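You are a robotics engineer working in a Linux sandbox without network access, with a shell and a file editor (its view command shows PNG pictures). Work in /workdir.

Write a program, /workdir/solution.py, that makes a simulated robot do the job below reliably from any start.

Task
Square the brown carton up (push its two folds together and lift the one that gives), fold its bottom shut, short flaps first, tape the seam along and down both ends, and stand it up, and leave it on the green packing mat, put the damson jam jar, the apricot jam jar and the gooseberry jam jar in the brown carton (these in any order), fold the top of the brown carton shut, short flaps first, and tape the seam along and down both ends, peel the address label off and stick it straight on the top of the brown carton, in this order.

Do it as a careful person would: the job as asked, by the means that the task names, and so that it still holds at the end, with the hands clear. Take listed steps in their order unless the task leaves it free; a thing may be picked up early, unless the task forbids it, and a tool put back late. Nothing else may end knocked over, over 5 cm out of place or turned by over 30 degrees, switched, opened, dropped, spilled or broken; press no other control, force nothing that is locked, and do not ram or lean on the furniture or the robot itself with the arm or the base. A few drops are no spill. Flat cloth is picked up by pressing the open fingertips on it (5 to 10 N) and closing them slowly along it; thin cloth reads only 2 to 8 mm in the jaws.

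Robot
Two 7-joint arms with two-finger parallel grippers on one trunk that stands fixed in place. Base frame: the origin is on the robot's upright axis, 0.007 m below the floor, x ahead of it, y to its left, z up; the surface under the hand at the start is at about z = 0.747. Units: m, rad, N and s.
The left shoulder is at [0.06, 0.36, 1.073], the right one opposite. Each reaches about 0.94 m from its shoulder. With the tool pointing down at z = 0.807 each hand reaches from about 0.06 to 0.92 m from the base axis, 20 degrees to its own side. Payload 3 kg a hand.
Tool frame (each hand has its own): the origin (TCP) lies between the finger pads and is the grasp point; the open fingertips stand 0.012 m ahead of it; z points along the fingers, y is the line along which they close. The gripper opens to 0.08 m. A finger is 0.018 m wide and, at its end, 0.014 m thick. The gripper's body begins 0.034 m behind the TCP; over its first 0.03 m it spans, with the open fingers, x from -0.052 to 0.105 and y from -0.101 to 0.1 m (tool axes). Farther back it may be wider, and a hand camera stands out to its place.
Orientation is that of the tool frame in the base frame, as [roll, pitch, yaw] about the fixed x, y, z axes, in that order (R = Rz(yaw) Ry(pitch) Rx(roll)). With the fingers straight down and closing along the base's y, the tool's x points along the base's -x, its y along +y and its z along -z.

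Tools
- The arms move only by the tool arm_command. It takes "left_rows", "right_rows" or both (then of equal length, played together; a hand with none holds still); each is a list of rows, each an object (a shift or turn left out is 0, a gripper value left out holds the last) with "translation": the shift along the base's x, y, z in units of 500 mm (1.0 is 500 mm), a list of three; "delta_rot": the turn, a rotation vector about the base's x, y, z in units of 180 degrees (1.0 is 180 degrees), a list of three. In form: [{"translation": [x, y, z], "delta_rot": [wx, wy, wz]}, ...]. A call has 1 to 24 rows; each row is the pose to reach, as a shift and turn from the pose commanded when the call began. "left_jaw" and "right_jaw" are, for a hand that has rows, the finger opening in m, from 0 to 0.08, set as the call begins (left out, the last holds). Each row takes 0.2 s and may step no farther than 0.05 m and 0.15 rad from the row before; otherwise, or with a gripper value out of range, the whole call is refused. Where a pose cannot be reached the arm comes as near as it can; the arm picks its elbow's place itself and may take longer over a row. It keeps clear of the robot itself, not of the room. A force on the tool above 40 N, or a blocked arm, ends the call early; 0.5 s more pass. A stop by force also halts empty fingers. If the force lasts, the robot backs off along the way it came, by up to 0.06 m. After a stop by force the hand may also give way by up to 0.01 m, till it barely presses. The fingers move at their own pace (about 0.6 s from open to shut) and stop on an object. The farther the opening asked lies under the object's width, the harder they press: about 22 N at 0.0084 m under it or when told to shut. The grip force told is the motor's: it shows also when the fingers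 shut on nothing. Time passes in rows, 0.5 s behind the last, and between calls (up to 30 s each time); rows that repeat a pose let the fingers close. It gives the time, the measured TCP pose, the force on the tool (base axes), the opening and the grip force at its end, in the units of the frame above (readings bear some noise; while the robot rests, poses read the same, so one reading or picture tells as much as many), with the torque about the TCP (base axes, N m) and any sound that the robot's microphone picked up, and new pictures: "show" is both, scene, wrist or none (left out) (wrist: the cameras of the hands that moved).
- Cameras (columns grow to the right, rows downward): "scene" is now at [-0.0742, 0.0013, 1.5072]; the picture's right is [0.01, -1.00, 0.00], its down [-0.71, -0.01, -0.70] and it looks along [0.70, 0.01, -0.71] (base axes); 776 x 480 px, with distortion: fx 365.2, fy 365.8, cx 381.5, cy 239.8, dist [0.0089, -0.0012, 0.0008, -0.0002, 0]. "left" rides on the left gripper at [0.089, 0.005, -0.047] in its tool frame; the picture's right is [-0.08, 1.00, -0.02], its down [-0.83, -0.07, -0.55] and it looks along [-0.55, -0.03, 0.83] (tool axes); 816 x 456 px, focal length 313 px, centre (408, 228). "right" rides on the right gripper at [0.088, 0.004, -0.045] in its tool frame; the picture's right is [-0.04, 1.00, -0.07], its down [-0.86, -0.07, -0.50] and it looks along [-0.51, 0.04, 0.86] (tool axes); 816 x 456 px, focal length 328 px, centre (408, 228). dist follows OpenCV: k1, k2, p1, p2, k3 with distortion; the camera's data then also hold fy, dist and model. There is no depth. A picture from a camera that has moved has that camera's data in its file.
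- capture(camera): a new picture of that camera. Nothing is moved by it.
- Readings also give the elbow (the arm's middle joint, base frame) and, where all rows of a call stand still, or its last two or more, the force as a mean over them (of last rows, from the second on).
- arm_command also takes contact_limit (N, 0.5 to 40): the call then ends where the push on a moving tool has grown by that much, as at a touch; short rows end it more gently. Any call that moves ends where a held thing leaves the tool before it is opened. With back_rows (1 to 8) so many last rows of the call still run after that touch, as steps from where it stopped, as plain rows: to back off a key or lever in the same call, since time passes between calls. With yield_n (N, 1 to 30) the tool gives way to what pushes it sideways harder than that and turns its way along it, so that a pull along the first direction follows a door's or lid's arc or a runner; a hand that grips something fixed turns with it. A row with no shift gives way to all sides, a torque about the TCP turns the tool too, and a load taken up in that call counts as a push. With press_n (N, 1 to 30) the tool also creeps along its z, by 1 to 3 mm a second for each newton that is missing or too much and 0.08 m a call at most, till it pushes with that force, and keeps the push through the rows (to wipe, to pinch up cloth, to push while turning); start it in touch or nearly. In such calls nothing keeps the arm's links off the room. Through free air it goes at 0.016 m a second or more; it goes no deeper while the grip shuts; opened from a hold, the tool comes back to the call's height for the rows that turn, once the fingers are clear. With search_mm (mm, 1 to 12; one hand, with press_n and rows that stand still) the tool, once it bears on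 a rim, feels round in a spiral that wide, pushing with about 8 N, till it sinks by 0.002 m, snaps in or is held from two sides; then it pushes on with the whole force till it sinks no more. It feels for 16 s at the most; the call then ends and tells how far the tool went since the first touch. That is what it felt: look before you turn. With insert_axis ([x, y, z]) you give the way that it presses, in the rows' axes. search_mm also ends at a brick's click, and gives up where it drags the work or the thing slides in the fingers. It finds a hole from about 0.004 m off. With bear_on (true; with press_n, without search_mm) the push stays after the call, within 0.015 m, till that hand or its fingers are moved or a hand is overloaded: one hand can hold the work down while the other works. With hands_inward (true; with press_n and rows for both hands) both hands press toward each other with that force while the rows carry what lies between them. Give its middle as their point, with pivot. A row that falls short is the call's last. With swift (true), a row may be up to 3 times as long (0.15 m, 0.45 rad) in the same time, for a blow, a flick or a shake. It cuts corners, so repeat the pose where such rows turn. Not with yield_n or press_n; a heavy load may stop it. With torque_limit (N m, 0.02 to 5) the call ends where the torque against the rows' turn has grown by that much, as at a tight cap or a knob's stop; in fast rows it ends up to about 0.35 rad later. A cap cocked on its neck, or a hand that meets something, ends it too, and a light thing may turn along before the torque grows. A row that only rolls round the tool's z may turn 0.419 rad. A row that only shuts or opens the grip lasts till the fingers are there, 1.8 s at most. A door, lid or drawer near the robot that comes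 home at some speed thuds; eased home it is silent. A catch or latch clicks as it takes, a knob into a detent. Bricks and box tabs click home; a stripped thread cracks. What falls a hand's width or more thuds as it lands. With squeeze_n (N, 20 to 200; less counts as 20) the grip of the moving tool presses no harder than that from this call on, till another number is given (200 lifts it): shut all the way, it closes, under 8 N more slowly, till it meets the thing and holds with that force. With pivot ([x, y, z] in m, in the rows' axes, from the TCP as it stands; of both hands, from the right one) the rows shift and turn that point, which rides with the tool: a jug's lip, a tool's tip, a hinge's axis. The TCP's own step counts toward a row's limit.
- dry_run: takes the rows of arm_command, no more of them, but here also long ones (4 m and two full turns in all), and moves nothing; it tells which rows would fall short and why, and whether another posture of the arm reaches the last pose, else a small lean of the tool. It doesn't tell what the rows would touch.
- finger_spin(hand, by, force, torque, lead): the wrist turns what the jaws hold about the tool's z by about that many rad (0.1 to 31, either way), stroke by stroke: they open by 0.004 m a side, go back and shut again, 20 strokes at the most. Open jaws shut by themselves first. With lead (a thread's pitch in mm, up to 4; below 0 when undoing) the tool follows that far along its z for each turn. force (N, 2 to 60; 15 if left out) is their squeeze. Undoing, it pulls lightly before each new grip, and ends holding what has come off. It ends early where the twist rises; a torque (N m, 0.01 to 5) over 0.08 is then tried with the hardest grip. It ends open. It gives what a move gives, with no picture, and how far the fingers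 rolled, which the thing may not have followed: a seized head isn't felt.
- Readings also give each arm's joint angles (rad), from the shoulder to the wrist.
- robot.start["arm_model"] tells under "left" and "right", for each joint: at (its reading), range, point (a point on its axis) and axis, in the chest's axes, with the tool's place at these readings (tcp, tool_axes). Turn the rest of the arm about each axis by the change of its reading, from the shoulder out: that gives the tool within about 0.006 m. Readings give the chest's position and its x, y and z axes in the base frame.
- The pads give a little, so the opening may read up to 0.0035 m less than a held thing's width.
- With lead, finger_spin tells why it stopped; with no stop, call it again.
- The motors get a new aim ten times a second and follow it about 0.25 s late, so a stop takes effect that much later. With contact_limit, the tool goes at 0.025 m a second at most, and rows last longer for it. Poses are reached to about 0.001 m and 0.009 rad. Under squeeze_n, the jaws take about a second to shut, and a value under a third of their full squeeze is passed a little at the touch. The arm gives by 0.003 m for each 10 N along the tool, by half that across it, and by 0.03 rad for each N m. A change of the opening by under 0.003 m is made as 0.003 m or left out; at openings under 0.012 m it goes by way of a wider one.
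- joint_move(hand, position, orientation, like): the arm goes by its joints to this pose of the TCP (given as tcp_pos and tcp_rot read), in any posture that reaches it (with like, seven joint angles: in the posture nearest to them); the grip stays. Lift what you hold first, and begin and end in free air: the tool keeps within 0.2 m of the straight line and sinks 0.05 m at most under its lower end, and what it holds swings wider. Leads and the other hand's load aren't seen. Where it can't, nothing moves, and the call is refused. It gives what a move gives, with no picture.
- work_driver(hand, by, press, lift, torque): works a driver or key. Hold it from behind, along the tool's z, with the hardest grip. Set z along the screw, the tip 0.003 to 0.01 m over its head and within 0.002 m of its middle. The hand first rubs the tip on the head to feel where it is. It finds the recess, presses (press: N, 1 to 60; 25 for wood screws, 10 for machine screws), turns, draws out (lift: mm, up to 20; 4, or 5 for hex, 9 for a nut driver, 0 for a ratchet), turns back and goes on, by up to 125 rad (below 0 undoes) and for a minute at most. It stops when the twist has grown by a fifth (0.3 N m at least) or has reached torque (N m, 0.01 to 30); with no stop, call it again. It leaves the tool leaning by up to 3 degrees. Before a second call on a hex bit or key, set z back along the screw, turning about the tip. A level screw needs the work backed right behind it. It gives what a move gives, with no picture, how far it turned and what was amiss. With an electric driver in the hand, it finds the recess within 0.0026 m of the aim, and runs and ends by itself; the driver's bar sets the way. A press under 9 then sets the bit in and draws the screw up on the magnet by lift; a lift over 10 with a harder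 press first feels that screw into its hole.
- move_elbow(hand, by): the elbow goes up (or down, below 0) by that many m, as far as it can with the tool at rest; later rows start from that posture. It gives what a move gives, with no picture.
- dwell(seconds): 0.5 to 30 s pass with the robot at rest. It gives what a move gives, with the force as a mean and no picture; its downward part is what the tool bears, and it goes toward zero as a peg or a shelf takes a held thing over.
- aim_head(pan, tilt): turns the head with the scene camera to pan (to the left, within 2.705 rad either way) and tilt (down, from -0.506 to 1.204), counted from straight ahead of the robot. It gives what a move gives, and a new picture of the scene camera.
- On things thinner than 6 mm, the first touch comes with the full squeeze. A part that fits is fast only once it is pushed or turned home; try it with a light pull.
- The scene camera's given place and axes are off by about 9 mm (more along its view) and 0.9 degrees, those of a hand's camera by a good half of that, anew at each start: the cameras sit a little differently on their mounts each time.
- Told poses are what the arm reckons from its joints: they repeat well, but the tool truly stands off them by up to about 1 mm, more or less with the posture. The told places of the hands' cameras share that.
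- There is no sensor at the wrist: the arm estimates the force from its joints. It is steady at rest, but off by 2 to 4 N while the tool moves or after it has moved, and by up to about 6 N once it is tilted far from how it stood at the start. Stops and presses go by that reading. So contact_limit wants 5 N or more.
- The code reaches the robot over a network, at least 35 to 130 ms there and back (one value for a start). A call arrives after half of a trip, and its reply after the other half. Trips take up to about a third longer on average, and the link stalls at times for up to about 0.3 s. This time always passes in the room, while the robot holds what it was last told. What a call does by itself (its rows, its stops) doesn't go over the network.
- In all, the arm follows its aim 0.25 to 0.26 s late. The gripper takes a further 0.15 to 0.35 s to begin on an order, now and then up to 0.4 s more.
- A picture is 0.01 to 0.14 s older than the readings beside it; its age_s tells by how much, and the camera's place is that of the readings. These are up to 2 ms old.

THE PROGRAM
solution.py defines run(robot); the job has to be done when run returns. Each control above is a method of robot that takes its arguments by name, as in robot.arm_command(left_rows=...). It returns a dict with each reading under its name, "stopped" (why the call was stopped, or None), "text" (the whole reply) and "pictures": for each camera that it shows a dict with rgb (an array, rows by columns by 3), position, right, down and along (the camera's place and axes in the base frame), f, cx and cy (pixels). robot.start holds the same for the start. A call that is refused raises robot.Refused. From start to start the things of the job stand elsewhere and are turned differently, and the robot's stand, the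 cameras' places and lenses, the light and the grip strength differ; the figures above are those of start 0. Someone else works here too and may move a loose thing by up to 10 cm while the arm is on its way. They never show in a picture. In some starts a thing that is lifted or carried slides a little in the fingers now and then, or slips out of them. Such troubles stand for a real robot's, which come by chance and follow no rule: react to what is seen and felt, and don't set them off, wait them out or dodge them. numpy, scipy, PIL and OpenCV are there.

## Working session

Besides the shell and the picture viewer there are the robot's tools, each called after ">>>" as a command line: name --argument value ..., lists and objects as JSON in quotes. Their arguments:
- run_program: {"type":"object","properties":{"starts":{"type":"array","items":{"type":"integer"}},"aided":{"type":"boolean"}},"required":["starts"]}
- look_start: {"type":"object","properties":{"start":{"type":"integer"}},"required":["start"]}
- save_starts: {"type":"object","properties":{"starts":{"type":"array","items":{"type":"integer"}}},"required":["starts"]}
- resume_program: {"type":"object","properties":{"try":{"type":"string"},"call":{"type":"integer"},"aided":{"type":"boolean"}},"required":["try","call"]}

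Start 0 reads:
t: 0.0
left_tcp_pos: [0.6027, 0.1989, 1.0929]
left_tcp_rot: [3.142, 0.0, -3.141]
left_wrist_force: [0.0, 0.0, 0.0]
left_moment: [0.0, 0.0, 0.0]
left_grip_width: 0.08
left_gripper_force: 0.2
left_joint angles: [0.199, 0.038, 0.091, 1.963, -0.003, 1.138, 0.291]
left_elbow: [0.151, 0.3338, 1.3858]
right_tcp_pos: [0.5071, -0.2739, 1.0333]
right_tcp_rot: [3.142, 0.0, 3.142]
right_wrist_force: [0.0, 0.0, 0.0]
right_moment: [0.0, 0.0, 0.0]
right_grip_width: 0.08
right_gripper_force: 0.1
right_joint angles: [0.089, -0.23, 0.099, 2.429, 0.028, 0.942, 0.168]
right_elbow: [0.0671, -0.3509, 1.3988]
chest position: [-0.0003, -0.0002, 1.0729]
chest axes: [[1.0, 0.0002, 0.0], [-0.0002, 1.0, 0.0], [0.0, 0.0, 1.0]]
head pan, tilt: [0.014, 0.794]
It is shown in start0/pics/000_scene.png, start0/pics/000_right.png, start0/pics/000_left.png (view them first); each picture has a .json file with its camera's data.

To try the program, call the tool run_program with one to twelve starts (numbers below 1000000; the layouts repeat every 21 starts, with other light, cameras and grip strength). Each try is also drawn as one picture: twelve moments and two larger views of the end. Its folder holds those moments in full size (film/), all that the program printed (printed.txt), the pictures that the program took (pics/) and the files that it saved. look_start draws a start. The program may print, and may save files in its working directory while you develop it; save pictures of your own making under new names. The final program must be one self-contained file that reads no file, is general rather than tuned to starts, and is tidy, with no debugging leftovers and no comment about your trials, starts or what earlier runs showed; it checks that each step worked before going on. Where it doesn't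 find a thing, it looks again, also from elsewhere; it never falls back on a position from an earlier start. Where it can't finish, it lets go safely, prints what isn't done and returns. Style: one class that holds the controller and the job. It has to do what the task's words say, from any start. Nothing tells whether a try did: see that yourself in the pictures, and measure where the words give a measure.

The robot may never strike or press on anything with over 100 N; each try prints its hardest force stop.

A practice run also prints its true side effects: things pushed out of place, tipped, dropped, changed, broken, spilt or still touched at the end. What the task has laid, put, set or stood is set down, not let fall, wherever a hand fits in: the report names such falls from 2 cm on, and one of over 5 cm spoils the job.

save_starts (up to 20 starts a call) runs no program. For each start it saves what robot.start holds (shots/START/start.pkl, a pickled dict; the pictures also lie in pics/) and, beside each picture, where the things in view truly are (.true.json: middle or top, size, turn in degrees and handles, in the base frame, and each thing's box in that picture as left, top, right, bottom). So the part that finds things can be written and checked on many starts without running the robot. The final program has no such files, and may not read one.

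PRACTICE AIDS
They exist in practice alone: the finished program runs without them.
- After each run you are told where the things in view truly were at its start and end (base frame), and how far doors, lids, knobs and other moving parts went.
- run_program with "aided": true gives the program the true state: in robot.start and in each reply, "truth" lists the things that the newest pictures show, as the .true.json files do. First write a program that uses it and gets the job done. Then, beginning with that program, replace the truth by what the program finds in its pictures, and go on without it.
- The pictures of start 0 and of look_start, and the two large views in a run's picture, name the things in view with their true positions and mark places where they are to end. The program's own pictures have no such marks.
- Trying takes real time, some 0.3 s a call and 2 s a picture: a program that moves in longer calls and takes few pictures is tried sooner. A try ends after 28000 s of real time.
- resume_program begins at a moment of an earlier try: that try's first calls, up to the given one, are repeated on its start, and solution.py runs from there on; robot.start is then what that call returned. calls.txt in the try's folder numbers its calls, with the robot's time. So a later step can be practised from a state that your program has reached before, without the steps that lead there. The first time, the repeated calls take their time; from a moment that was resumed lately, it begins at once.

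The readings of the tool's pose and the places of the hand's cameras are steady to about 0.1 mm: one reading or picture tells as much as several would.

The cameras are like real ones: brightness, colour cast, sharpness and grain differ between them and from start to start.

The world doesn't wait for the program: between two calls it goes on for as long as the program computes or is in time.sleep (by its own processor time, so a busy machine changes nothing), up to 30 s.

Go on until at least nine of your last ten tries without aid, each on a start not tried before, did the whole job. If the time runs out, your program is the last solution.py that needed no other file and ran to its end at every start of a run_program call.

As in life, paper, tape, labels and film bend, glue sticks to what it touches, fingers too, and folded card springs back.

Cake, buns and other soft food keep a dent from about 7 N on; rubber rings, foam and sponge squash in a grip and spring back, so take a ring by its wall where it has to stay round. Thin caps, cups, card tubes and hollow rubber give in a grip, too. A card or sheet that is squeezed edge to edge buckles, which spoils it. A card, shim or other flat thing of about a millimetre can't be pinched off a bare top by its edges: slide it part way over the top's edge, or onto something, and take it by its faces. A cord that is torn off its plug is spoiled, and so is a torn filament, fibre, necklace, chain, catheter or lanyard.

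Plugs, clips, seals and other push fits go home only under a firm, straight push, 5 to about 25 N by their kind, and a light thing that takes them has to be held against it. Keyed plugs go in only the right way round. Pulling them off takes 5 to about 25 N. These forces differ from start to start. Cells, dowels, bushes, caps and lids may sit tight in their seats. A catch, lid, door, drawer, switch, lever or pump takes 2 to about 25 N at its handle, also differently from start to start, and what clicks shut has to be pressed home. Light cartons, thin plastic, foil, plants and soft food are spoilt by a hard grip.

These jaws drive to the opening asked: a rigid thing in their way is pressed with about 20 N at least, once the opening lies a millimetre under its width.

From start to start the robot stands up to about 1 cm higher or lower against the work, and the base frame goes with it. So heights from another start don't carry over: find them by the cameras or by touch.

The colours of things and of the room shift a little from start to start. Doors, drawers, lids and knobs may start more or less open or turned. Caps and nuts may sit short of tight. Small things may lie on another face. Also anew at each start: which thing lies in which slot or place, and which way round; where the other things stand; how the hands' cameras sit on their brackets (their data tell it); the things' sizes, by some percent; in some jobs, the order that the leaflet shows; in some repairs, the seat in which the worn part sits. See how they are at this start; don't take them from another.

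```bash
cd /workdir; ls -laR . | head -50; cat start0/pics/*.json; nproc; free -g; python3 -V
```

```text
.:
total 16
drwxr-xr-x  4 agent agent 4096 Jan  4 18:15 .
drwxr-xr-x 22 root  root  4096 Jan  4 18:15 ..
drwxr-xr-x  2 agent agent 4096 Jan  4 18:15 pics
drwxr-xr-x  3 agent agent 4096 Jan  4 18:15 start0

./pics:
total 8
drwxr-xr-x 2 agent agent 4096 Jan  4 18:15 .
drwxr-xr-x 4 agent agent 4096 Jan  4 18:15 ..

./start0:
total 12
drwxr-xr-x 3 agent agent 4096 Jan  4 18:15 .
drwxr-xr-x 4 agent agent 4096 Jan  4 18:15 ..
drwxr-xr-x 2 agent agent 4096 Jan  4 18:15 pics

./start0/pics:
total 1408
drwxr-xr-x 2 agent agent   4096 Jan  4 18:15 .
drwxr-xr-x 3 agent agent   4096 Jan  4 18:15 ..
-rw-r--r-- 1 agent agent    196 Jan  1  1970 000_left.json
-rw-r--r-- 1 agent agent 433578 Jan  1  1970 000_left.png
-rw-r--r-- 1 agent agent    198 Jan  1  1970 000_right.json
-rw-r--r-- 1 agent agent 478860 Jan  1  1970 000_right.png
-rw-r--r-- 1 agent agent    278 Jan  1  1970 000_scene.json
-rw-r--r-- 1 agent agent 504475 Jan  1  1970 000_scene.png
{"position": [0.5134, 0.2028, 1.1405], "right": [0.077, 0.9968, 0.0209], "down": [0.831, -0.0758, 0.551], "along": [0.5509, -0.0251, -0.8342], "f": 312.9, "cx": 408.0, "cy": 228.0, "age_s": 0.082}{"position": [0.419, -0.2694, 1.0797], "right": [0.0423, 0.9966, 0.0704], "down": [0.8622, -0.0721, 0.5014], "along": [0.5048, 0.0395, -0.8623], "f": 328.1, "cx": 408.0, "cy": 228.0, "age_s": 0.088}{"position": [-0.0742, 0.0013, 1.5072], "right": [0.0146, -0.9999, 0.0], "down": [-0.7134, -0.0104, -0.7007], "along": [0.7006, 0.0102, -0.7135], "f": 365.2, "cx": 381.5, "cy": 239.8, "fy": 365.8, "dist": [0.0089, -0.0012, 0.0008, -0.0002, 0], "model": "radial", "age_s": 0.068}2
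               total        used        free      shared  buff/cache   available
Mem:               3           0           3           0           0           3
Swap:              0           0           0
Python 3.13.15
```

View /workdir/start0/pics/000_scene.png

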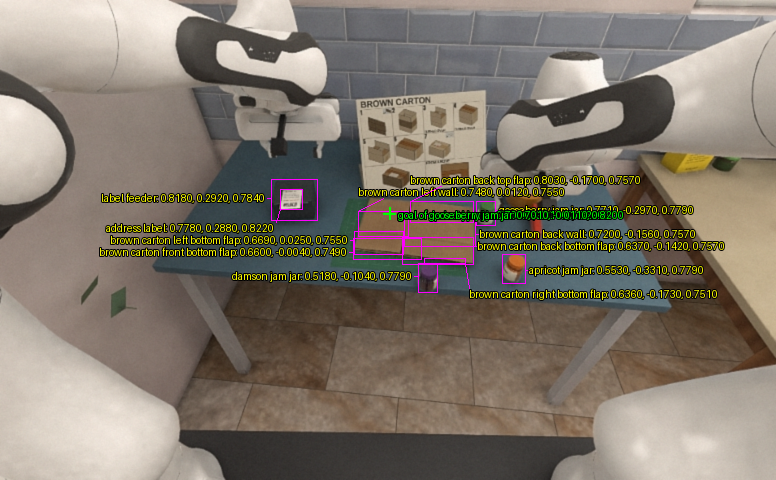

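View /workdir/start0/pics/000_left.png

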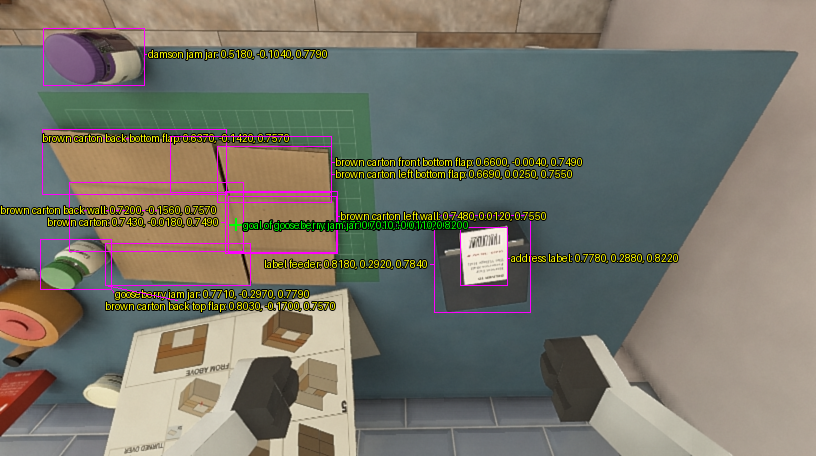

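View /workdir/start0/pics/000_right.png

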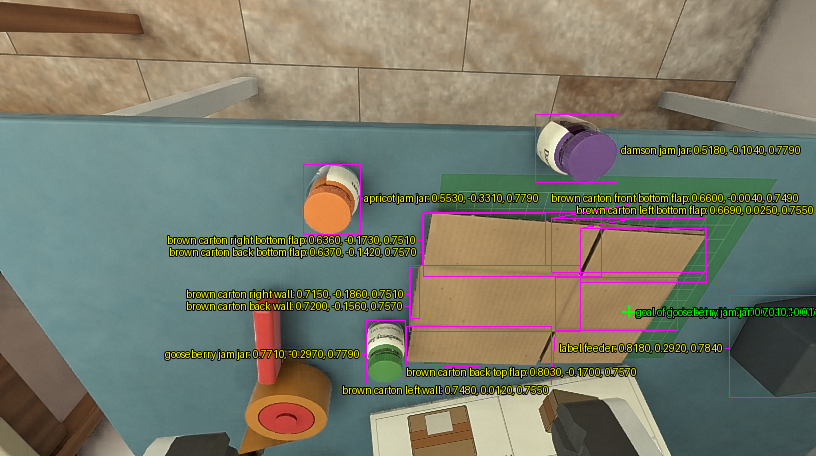

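>>> save_starts --starts '[0,1,2,3,4,5,6,7,8,9,10,11,12,13,14,15,16,17,18,19]'

```text
shots/0: start.pkl, pics/000_scene.true.json, pics/000_right.true.json, pics/000_left.true.json
shots/1: start.pkl, pics/000_scene.true.json, pics/000_right.true.json, pics/000_left.true.json
shots/2: start.pkl, pics/000_scene.true.json, pics/000_right.true.json, pics/000_left.true.json
shots/3: start.pkl, pics/000_scene.true.json, pics/000_right.true.json, pics/000_left.true.json
shots/4: start.pkl, pics/000_scene.true.json, pics/000_right.true.json, pics/000_left.true.json
shots/5: start.pkl, pics/000_scene.true.json, pics/000_right.true.json, pics/000_left.true.json
shots/6: start.pkl, pics/000_scene.true.json, pics/000_right.true.json, pics/000_left.true.json
shots/7: start.pkl, pics/000_scene.true.json, pics/000_right.true.json, pics/000_left.true.json
shots/8: start.pkl, pics/000_scene.true.json, pics/000_right.true.json, pics/000_left.true.json
shots/9: start.pkl, pics/000_scene.true.json, pics/000_right.true.json, pics/000_left.true.json
shots/10: start.pkl, pics/000_scene.true.json, pics/000_right.true.json, pics/000_left.true.json
shots/11: start.pkl, pics/000_scene.true.json, pics/000_right.true.json, pics/000_left.true.json
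shots/12: start.pkl, pics/000_scene.true.json, pics/000_right.true.json, pics/000_left.true.json
shots/13: start.pkl, pics/000_scene.true.json, pics/000_right.true.json, pics/000_left.true.json
shots/14: start.pkl, pics/000_scene.true.json, pics/000_right.true.json, pics/000_left.true.json
shots/15: start.pkl, pics/000_scene.true.json, pics/000_right.true.json, pics/000_left.true.json
shots/16: start.pkl, pics/000_scene.true.json, pics/000_right.true.json, pics/000_left.true.json
shots/17: start.pkl, pics/000_scene.true.json, pics/000_right.true.json, pics/000_left.true.json
shots/18: start.pkl, pics/000_scene.true.json, pics/000_right.true.json, pics/000_left.true.json
shots/19: start.pkl, pics/000_scene.true.json, pics/000_right.true.json, pics/000_left.true.json
```

```bash
cd /workdir; ls shots/0 shots/0/pics; for c in scene right left; do echo $c; python3 -c "
import json
d=json.load(open('shots/0/pics/000_$c.true.json'))
if isinstance(d,dict):
    for k,v in d.items(): print(k,v)
else:
    for v in d: print(v)
"; done; python3 -c "
import pickle
d=pickle.load(open('shots/0/start.pkl','rb'))
for k,v in d.items():
    if k!='pictures': print(k,repr(v))
print({k:{a:(b if a!='rgb' else b.shape) for a,b in v.items()} for k,v in d['pictures'].items()})
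"; pip list 2>/dev/null
```

```text
shots/0:
pics
start.pkl

shots/0/pics:
000_left.json
000_left.png
000_left.true.json
000_right.json
000_right.png
000_right.true.json
000_scene.json
000_scene.png
000_scene.true.json
scene
time_s 0.0
things [{'name': 'brown carton', 'centre': [0.743, -0.018, 0.749], 'size': [0.2, 0.096, 0.004], 'yaw': -99.0, 'tilt': 0, 'foot_top_z': [0.747, 0.75]}, {'name': 'green packing mat', 'top': [0.713, -0.044, 0.747], 'size': [0.38, 0.3], 'yaw': -95.0}, {'name': 'damson jam jar', 'centre': [0.518, -0.104, 0.779], 'size': [0.049, 0.049, 0.064], 'yaw': 65.0, 'tilt': 0, 'foot_top_z': [0.747, 0.811], 'box': [418, 263, 437, 292]}, {'name': 'brown carton inside', 'top': [0.701, -0.011, 0.82], 'size': [0.188, 0.128], 'yaw': -99.0}, {'name': 'apricot jam jar', 'centre': [0.553, -0.331, 0.779], 'size': [0.049, 0.049, 0.064], 'yaw': 151.0, 'tilt': 0, 'foot_top_z': [0.747, 0.811], 'box': [502, 254, 525, 283]}, {'name': 'gooseberry jam jar', 'centre': [0.771, -0.297, 0.779], 'size': [0.049, 0.049, 0.064], 'yaw': -94.0, 'tilt': 0, 'foot_top_z': [0.747, 0.811], 'box': [476, 201, 495, 225]}, {'name': 'address label', 'centre': [0.778, 0.288, 0.822], 'size': [0.058, 0.087, 0.0], 'yaw': -85.0, 'tilt': 0, 'foot_top_z': [0.821, 0.823], 'box': [280, 189, 302, 209]}, {'name': 'brown carton right bottom flap', 'centre': [0.636, -0.173, 0.751], 'handles': [[0.613, -0.146, 0.75]], 'moves': 'turns', 'axis': [0.16, 0.99, -0.03], 'pivot': [0.671, -0.179, 0.751], 'now': -0.0, 'shut_open': [90.0, 0.0], 'box': [424, 258, 465, 263]}, {'name': 'brown carton back bottom flap', 'centre': [0.637, -0.142, 0.757], 'handles': [[0.605, -0.17, 0.757]], 'moves': 'turns', 'axis': [-0.16, -0.99, 0.0], 'pivot': [0.672, -0.148, 0.757], 'now': 0.0, 'shut_open': [90.0, 0.0], 'box': [402, 237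, 473, 264]}, {'name': 'brown carton right wall', 'centre': [0.715, -0.186, 0.751], 'moves': 'turns', 'axis': [-0.99, 0.16, 0.0], 'pivot': [0.726, -0.117, 0.75], 'now': 2.0, 'shut_open': [90.0, 0.0]}, {'name': 'brown carton back wall', 'centre': [0.72, -0.156, 0.757], 'moves': 'turns', 'axis': [-0.99, 0.16, 0.0], 'pivot': [0.704, -0.255, 0.755], 'now': 178.0, 'shut_open': [90.0, 0.0], 'box': [404, 215, 475, 246]}, {'name': 'brown carton left bottom flap', 'centre': [0.669, 0.025, 0.755], 'handles': [[0.638, 0.007, 0.756]], 'moves': 'turns', 'axis': [-0.16, -0.99, 0.03], 'pivot': [0.704, 0.019, 0.755], 'now': 0.0, 'shut_open': [90.0, 0.0], 'box': [354, 231, 403, 254]}, {'name': 'label feeder', 'centre': [0.818, 0.292, 0.784], 'size': [0.12, 0.118, 0.075], 'yaw': -85.0, 'tilt': 0, 'foot_top_z': [0.747, 0.822], 'box': [271, 179, 317, 220]}, {'name': 'brown carton front bottom flap', 'centre': [0.66, -0.004, 0.749], 'handles': [[0.639, 0.032, 0.749]], 'moves': 'turns', 'axis': [0.16, 0.99, 0.0], 'pivot': [0.695, -0.01, 0.749], 'now': 0.0, 'shut_open': [90.0, 0.0], 'box': [353, 238, 421, 259]}, {'name': 'brown carton left wall', 'centre': [0.748, 0.012, 0.755], 'moves': 'turns', 'axis': [-0.99, 0.16, 0.0], 'pivot': [0.736, -0.057, 0.756], 'now': 2.0, 'shut_open': [90.0, 0.0], 'box': [358, 211, 408, 236]}, {'name': 'brown carton back top flap', 'centre': [0.803, -0.17, 0.757], 'handles': [[0.83, -0.174, 0.757]], 'moves': 'turns', 'axis': [0.16, 0.99, 0.0], 'pivot': [0.767, -0.164, 0.757], 'now': 0.0, 'shut_open': [90.0, 0.0], 'box': [410, 201, 473, 222]}]
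right
time_s 0.0
things [{'name': 'brown carton', 'centre': [0.743, -0.018, 0.749], 'size': [0.2, 0.096, 0.004], 'yaw': -99.0, 'tilt': 0, 'foot_top_z': [0.747, 0.75]}, {'name': 'green packing mat', 'top': [0.713, -0.044, 0.747], 'size': [0.38, 0.3], 'yaw': -95.0}, {'name': 'damson jam jar', 'centre': [0.518, -0.104, 0.779], 'size': [0.049, 0.049, 0.064], 'yaw': 65.0, 'tilt': 0, 'foot_top_z': [0.747, 0.811], 'box': [535, 114, 617, 182]}, {'name': 'brown carton inside', 'top': [0.701, -0.011, 0.82], 'size': [0.188, 0.128], 'yaw': -99.0}, {'name': 'apricot jam jar', 'centre': [0.553, -0.331, 0.779], 'size': [0.049, 0.049, 0.064], 'yaw': 151.0, 'tilt': 0, 'foot_top_z': [0.747, 0.811], 'box': [303, 164, 360, 234]}, {'name': 'gooseberry jam jar', 'centre': [0.771, -0.297, 0.779], 'size': [0.049, 0.049, 0.064], 'yaw': -94.0, 'tilt': 0, 'foot_top_z': [0.747, 0.811], 'box': [366, 320, 405, 383]}, {'name': 'address label', 'centre': [0.778, 0.288, 0.822], 'size': [0.058, 0.087, 0.0], 'yaw': -85.0, 'tilt': 0, 'foot_top_z': [0.821, 0.823]}, {'name': 'brown carton right bottom flap', 'centre': [0.636, -0.173, 0.751], 'handles': [[0.613, -0.146, 0.75]], 'moves': 'turns', 'axis': [0.16, 0.99, -0.03], 'pivot': [0.671, -0.179, 0.751], 'now': -0.0, 'shut_open': [90.0, 0.0], 'box': [422, 213, 545, 265]}, {'name': 'brown carton back bottom flap', 'centre': [0.637, -0.142, 0.757], 'handles': [[0.605, -0.17, 0.757]], 'moves': 'turns', 'axis': [-0.16, -0.99, 0.0], 'pivot': [0.672, -0.148, 0.757], 'now': 0.0, 'shut_open': [90.0, 0.0], 'box': [423, 212, 601, 276]}, {'name': 'brown carton right wall', 'centre': [0.715, -0.186, 0.751], 'moves': 'turns', 'axis': [-0.99, 0.16, 0.0], 'pivot': [0.726, -0.117, 0.75], 'now': 2.0, 'shut_open': [90.0, 0.0], 'box': [410, 267, 419, 318]}, {'name': 'brown carton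 back wall', 'centre': [0.72, -0.156, 0.757], 'moves': 'turns', 'axis': [-0.99, 0.16, 0.0], 'pivot': [0.704, -0.255, 0.755], 'now': 178.0, 'shut_open': [90.0, 0.0], 'box': [409, 265, 580, 331]}, {'name': 'brown carton left bottom flap', 'centre': [0.669, 0.025, 0.755], 'handles': [[0.638, 0.007, 0.756]], 'moves': 'turns', 'axis': [-0.16, -0.99, 0.03], 'pivot': [0.704, 0.019, 0.755], 'now': 0.0, 'shut_open': [90.0, 0.0], 'box': [580, 228, 706, 282]}, {'name': 'label feeder', 'centre': [0.818, 0.292, 0.784], 'size': [0.12, 0.118, 0.075], 'yaw': -85.0, 'tilt': 0, 'foot_top_z': [0.747, 0.822], 'box': [729, 295, 816, 397]}, {'name': 'brown carton front bottom flap', 'centre': [0.66, -0.004, 0.749], 'handles': [[0.639, 0.032, 0.749]], 'moves': 'turns', 'axis': [0.16, 0.99, 0.0], 'pivot': [0.695, -0.01, 0.749], 'now': 0.0, 'shut_open': [90.0, 0.0], 'box': [551, 218, 705, 272]}, {'name': 'brown carton left wall', 'centre': [0.748, 0.012, 0.755], 'moves': 'turns', 'axis': [-0.99, 0.16, 0.0], 'pivot': [0.736, -0.057, 0.756], 'now': 2.0, 'shut_open': [90.0, 0.0], 'box': [555, 277, 677, 330]}, {'name': 'brown carton back top flap', 'centre': [0.803, -0.17, 0.757], 'handles': [[0.83, -0.174, 0.757]], 'moves': 'turns', 'axis': [0.16, 0.99, 0.0], 'pivot': [0.767, -0.164, 0.757], 'now': 0.0, 'shut_open': [90.0, 0.0], 'box': [406, 326, 551, 365]}]
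left
time_s 0.0
things [{'name': 'brown carton', 'centre': [0.743, -0.018, 0.749], 'size': [0.2, 0.096, 0.004], 'yaw': -99.0, 'tilt': 0, 'foot_top_z': [0.747, 0.75], 'box': [225, 191, 337, 253]}, {'name': 'green packing mat', 'top': [0.713, -0.044, 0.747], 'size': [0.38, 0.3], 'yaw': -95.0}, {'name': 'damson jam jar', 'centre': [0.518, -0.104, 0.779], 'size': [0.049, 0.049, 0.064], 'yaw': 65.0, 'tilt': 0, 'foot_top_z': [0.747, 0.811], 'box': [43, 28, 144, 85]}, {'name': 'brown carton inside', 'top': [0.701, -0.011, 0.82], 'size': [0.188, 0.128], 'yaw': -99.0}, {'name': 'apricot jam jar', 'centre': [0.553, -0.331, 0.779], 'size': [0.049, 0.049, 0.064], 'yaw': 151.0, 'tilt': 0, 'foot_top_z': [0.747, 0.811]}, {'name': 'gooseberry jam jar', 'centre': [0.771, -0.297, 0.779], 'size': [0.049, 0.049, 0.064], 'yaw': -94.0, 'tilt': 0, 'foot_top_z': [0.747, 0.811], 'box': [40, 239, 111, 289]}, {'name': 'address label', 'centre': [0.778, 0.288, 0.822], 'size': [0.058, 0.087, 0.0], 'yaw': -85.0, 'tilt': 0, 'foot_top_z': [0.821, 0.823], 'box': [460, 227, 507, 285]}, {'name': 'brown carton right bottom flap', 'centre': [0.636, -0.173, 0.751], 'handles': [[0.613, -0.146, 0.75]], 'moves': 'turns', 'axis': [0.16, 0.99, -0.03], 'pivot': [0.671, -0.179, 0.751], 'now': -0.0, 'shut_open': [90.0, 0.0]}, {'name': 'brown carton back bottom flap', 'centre': [0.637, -0.142, 0.757], 'handles': [[0.605, -0.17, 0.757]], 'moves': 'turns', 'axis': [-0.16, -0.99, 0.0], 'pivot': [0.672, -0.148, 0.757], 'now': 0.0, 'shut_open': [90.0, 0.0], 'box': [42, 129, 226, 194]}, {'name': 'brown carton right wall', 'centre': [0.715, -0.186, 0.751], 'moves': 'turns', 'axis': [-0.99, 0.16, 0.0], 'pivot': [0.726, -0.117, 0.75], 'now': 2.0, 'shut_open': [90.0, 0.0]}, {'name': 'brown carton back wall', 'centre': [0.72, -0.156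, 0.757], 'moves': 'turns', 'axis': [-0.99, 0.16, 0.0], 'pivot': [0.704, -0.255, 0.755], 'now': 178.0, 'shut_open': [90.0, 0.0], 'box': [69, 182, 243, 251]}, {'name': 'brown carton left bottom flap', 'centre': [0.669, 0.025, 0.755], 'handles': [[0.638, 0.007, 0.756]], 'moves': 'turns', 'axis': [-0.16, -0.99, 0.03], 'pivot': [0.704, 0.019, 0.755], 'now': 0.0, 'shut_open': [90.0, 0.0], 'box': [217, 146, 331, 202]}, {'name': 'label feeder', 'centre': [0.818, 0.292, 0.784], 'size': [0.12, 0.118, 0.075], 'yaw': -85.0, 'tilt': 0, 'foot_top_z': [0.747, 0.822], 'box': [434, 215, 530, 312]}, {'name': 'brown carton front bottom flap', 'centre': [0.66, -0.004, 0.749], 'handles': [[0.639, 0.032, 0.749]], 'moves': 'turns', 'axis': [0.16, 0.99, 0.0], 'pivot': [0.695, -0.01, 0.749], 'now': 0.0, 'shut_open': [90.0, 0.0], 'box': [170, 136, 331, 192]}, {'name': 'brown carton left wall', 'centre': [0.748, 0.012, 0.755], 'moves': 'turns', 'axis': [-0.99, 0.16, 0.0], 'pivot': [0.736, -0.057, 0.756], 'now': 2.0, 'shut_open': [90.0, 0.0], 'box': [228, 196, 336, 252]}, {'name': 'brown carton back top flap', 'centre': [0.803, -0.17, 0.757], 'handles': [[0.83, -0.174, 0.757]], 'moves': 'turns', 'axis': [0.16, 0.99, 0.0], 'pivot': [0.767, -0.164, 0.757], 'now': 0.0, 'shut_open': [90.0, 0.0], 'box': [105, 243, 250, 285]}]
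stopped None
text 't: 0.0\nleft_tcp_pos: [0.6027, 0.1989, 1.0929]\nleft_tcp_rot: [3.142, 0.0, -3.141]\nleft_wrist_force: [0.0, 0.0, 0.0]\nleft_moment: [0.0, 0.0, 0.0]\nleft_grip_width: 0.08\nleft_gripper_force: 0.2\nleft_joint angles: [0.199, 0.038, 0.091, 1.963, -0.003, 1.138, 0.291]\nleft_elbow: [0.151, 0.3338, 1.3858]\nright_tcp_pos: [0.5071, -0.2739, 1.0333]\nright_tcp_rot: [3.142, 0.0, 3.142]\nright_wrist_force: [0.0, 0.0, 0.0]\nright_moment: [0.0, 0.0, 0.0]\nright_grip_width: 0.08\nright_gripper_force: 0.1\nright_joint angles: [0.089, -0.23, 0.099, 2.429, 0.028, 0.942, 0.168]\nright_elbow: [0.0671, -0.3509, 1.3988]\nchest position: [-0.0003, -0.0002, 1.0729]\nchest axes: [[1.0, 0.0002, 0.0], [-0.0002, 1.0, 0.0], [0.0, 0.0, 1.0]]\nhead pan, tilt: [0.014, 0.794]'
t 0.0
left_tcp_pos [0.6027, 0.1989, 1.0929]
left_tcp_rot [3.142, 0.0, -3.141]
left_wrist_force [0.0, 0.0, 0.0]
left_moment [0.0, 0.0, 0.0]
left_grip_width 0.08
left_gripper_force 0.2
left_joint angles [0.199, 0.038, 0.091, 1.963, -0.003, 1.138, 0.291]
left_elbow [0.151, 0.3338, 1.3858]
right_tcp_pos [0.5071, -0.2739, 1.0333]
right_tcp_rot [3.142, 0.0, 3.142]
right_wrist_force [0.0, 0.0, 0.0]
right_moment [0.0, 0.0, 0.0]
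right_grip_width 0.08
right_gripper_force 0.1
right_joint angles [0.089, -0.23, 0.099, 2.429, 0.028, 0.942, 0.168]
right_elbow [0.0671, -0.3509, 1.3988]
chest position [-0.0003, -0.0002, 1.0729]
chest axes [[1.0, 0.0002, 0.0], [-0.0002, 1.0, 0.0], [0.0, 0.0, 1.0]]
head pan, tilt [0.014, 0.794]
arm_model {'left': {'at': [0.19862, 0.03927, 0.09111, 1.9635, -0.00384, 1.13813, 0.29147], 'range': [[-2.86234, 2.86234], [-1.72788, 1.72788], [-2.86234, 2.86234], [0.10472, 3.03687], [-2.86234, 2.86234], [-0.57596, 3.12414], [-3.64774, 2.07694]], 'point': [[0.06, 0.36, 0.0], [0.06, 0.36, 0.0], [0.0722, 0.3576, 0.3158], [0.1512, 0.334, 0.3125], [0.5184, 0.2242, 0.2267], [0.5184, 0.2242, 0.2267], [0.6028, 0.1989, 0.1198]], 'axis': [[0.0, 0.0, -1.0], [0.1974, 0.9803, 0.0], [-0.0385, 0.0077, -0.9992], [0.2856, 0.9583, -0.0036], [-0.8699, 0.2609, 0.4185], [0.2872, 0.9579, -0.0001], [-0.0008, 0.0004, 1.0]], 'slides': [False, False, False, False, False, False, False], 'tcp': [0.6028, 0.1989, 0.0198], 'tool_axes': [[-1.0, -0.0001, -0.0008], [-0.0001, 1.0, -0.0004], [0.0008, -0.0004, -1.0]]}, 'right': {'at': [0.08831, -0.23108, 0.09931, 2.4295, 0.0281, 0.94248, 0.16825], 'range': [[-2.86234, 2.86234], [-1.72788, 1.72788], [-2.86234, 2.86234], [0.10472, 3.03687], [-2.86234, 2.86234], [-0.57596, 3.12414], [-3.64774, 2.07694]], 'point': [[0.06, -0.36, 0.0], [0.06, -0.36, 0.0], [-0.0121, -0.3664, 0.3076], [0.0668, -0.3512, 0.3264], [0.4204, -0.2887, 0.1674], [0.4204, -0.2887, 0.1674], [0.5071, -0.2739, 0.0603]], 'axis': [[0.0, 0.0, 1.0], [-0.0882, 0.9961, 0.0], [-0.2282, -0.0202, 0.9734], [-0.1839, 0.9827, -0.0227], [0.7975, 0.1357, -0.5879], [-0.1677, 0.9858, 0.0], [-0.0002, 0.0, -1.0]], 'slides': [False, False, False, False, False, False, False], 'tcp': [0.5071, -0.2739, -0.0397], 'tool_axes':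 [[-1.0, -0.0004, 0.0002], [-0.0004, 1.0, 0.0], [-0.0002, 0.0, -1.0]]}}
{'scene': {'position': array([-7.4200e-02,  1.3000e-03,  1.5072e+00]), 'right': array([ 0.0146, -0.9999,  0.    ]), 'down': array([-0.7134, -0.0104, -0.7007]), 'along': array([ 0.7006,  0.0102, -0.7135]), 'f': 365.2, 'cx': 381.5, 'cy': 239.8, 'fy': 365.8, 'dist': array([ 0.0089, -0.0012,  0.0008, -0.0002,  0.    ]), 'model': 'radial', 'age_s': 0.068, 'rgb': (480, 776, 3)}, 'right': {'position': array([ 0.419 , -0.2694,  1.0797]), 'right': array([0.0423, 0.9966, 0.0704]), 'down': array([ 0.8622, -0.0721,  0.5014]), 'along': array([ 0.5048,  0.0395, -0.8623]), 'f': 328.1, 'cx': 408.0, 'cy': 228.0, 'age_s': 0.088, 'rgb': (456, 816, 3)}, 'left': {'position': array([0.5134, 0.2028, 1.1405]), 'right': array([0.077 , 0.9968, 0.0209]), 'down': array([ 0.831 , -0.0758,  0.551 ]), 'along': array([ 0.5509, -0.0251, -0.8342]), 'f': 312.9, 'cx': 408.0, 'cy': 228.0, 'age_s': 0.082, 'rgb': (456, 816, 3)}}
```

>>> save_starts --starts '[20,21,22,23,24,25]'

```text
shots/20: start.pkl, pics/000_scene.true.json, pics/000_right.true.json, pics/000_left.true.json
shots/21: start.pkl, pics/000_scene.true.json, pics/000_right.true.json, pics/000_left.true.json
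shots/22: start.pkl, pics/000_scene.true.json, pics/000_right.true.json, pics/000_left.true.json
shots/23: start.pkl, pics/000_scene.true.json, pics/000_right.true.json, pics/000_left.true.json
shots/24: start.pkl, pics/000_scene.true.json, pics/000_right.true.json, pics/000_left.true.json
shots/25: start.pkl, pics/000_scene.true.json, pics/000_right.true.json, pics/000_left.true.json
```

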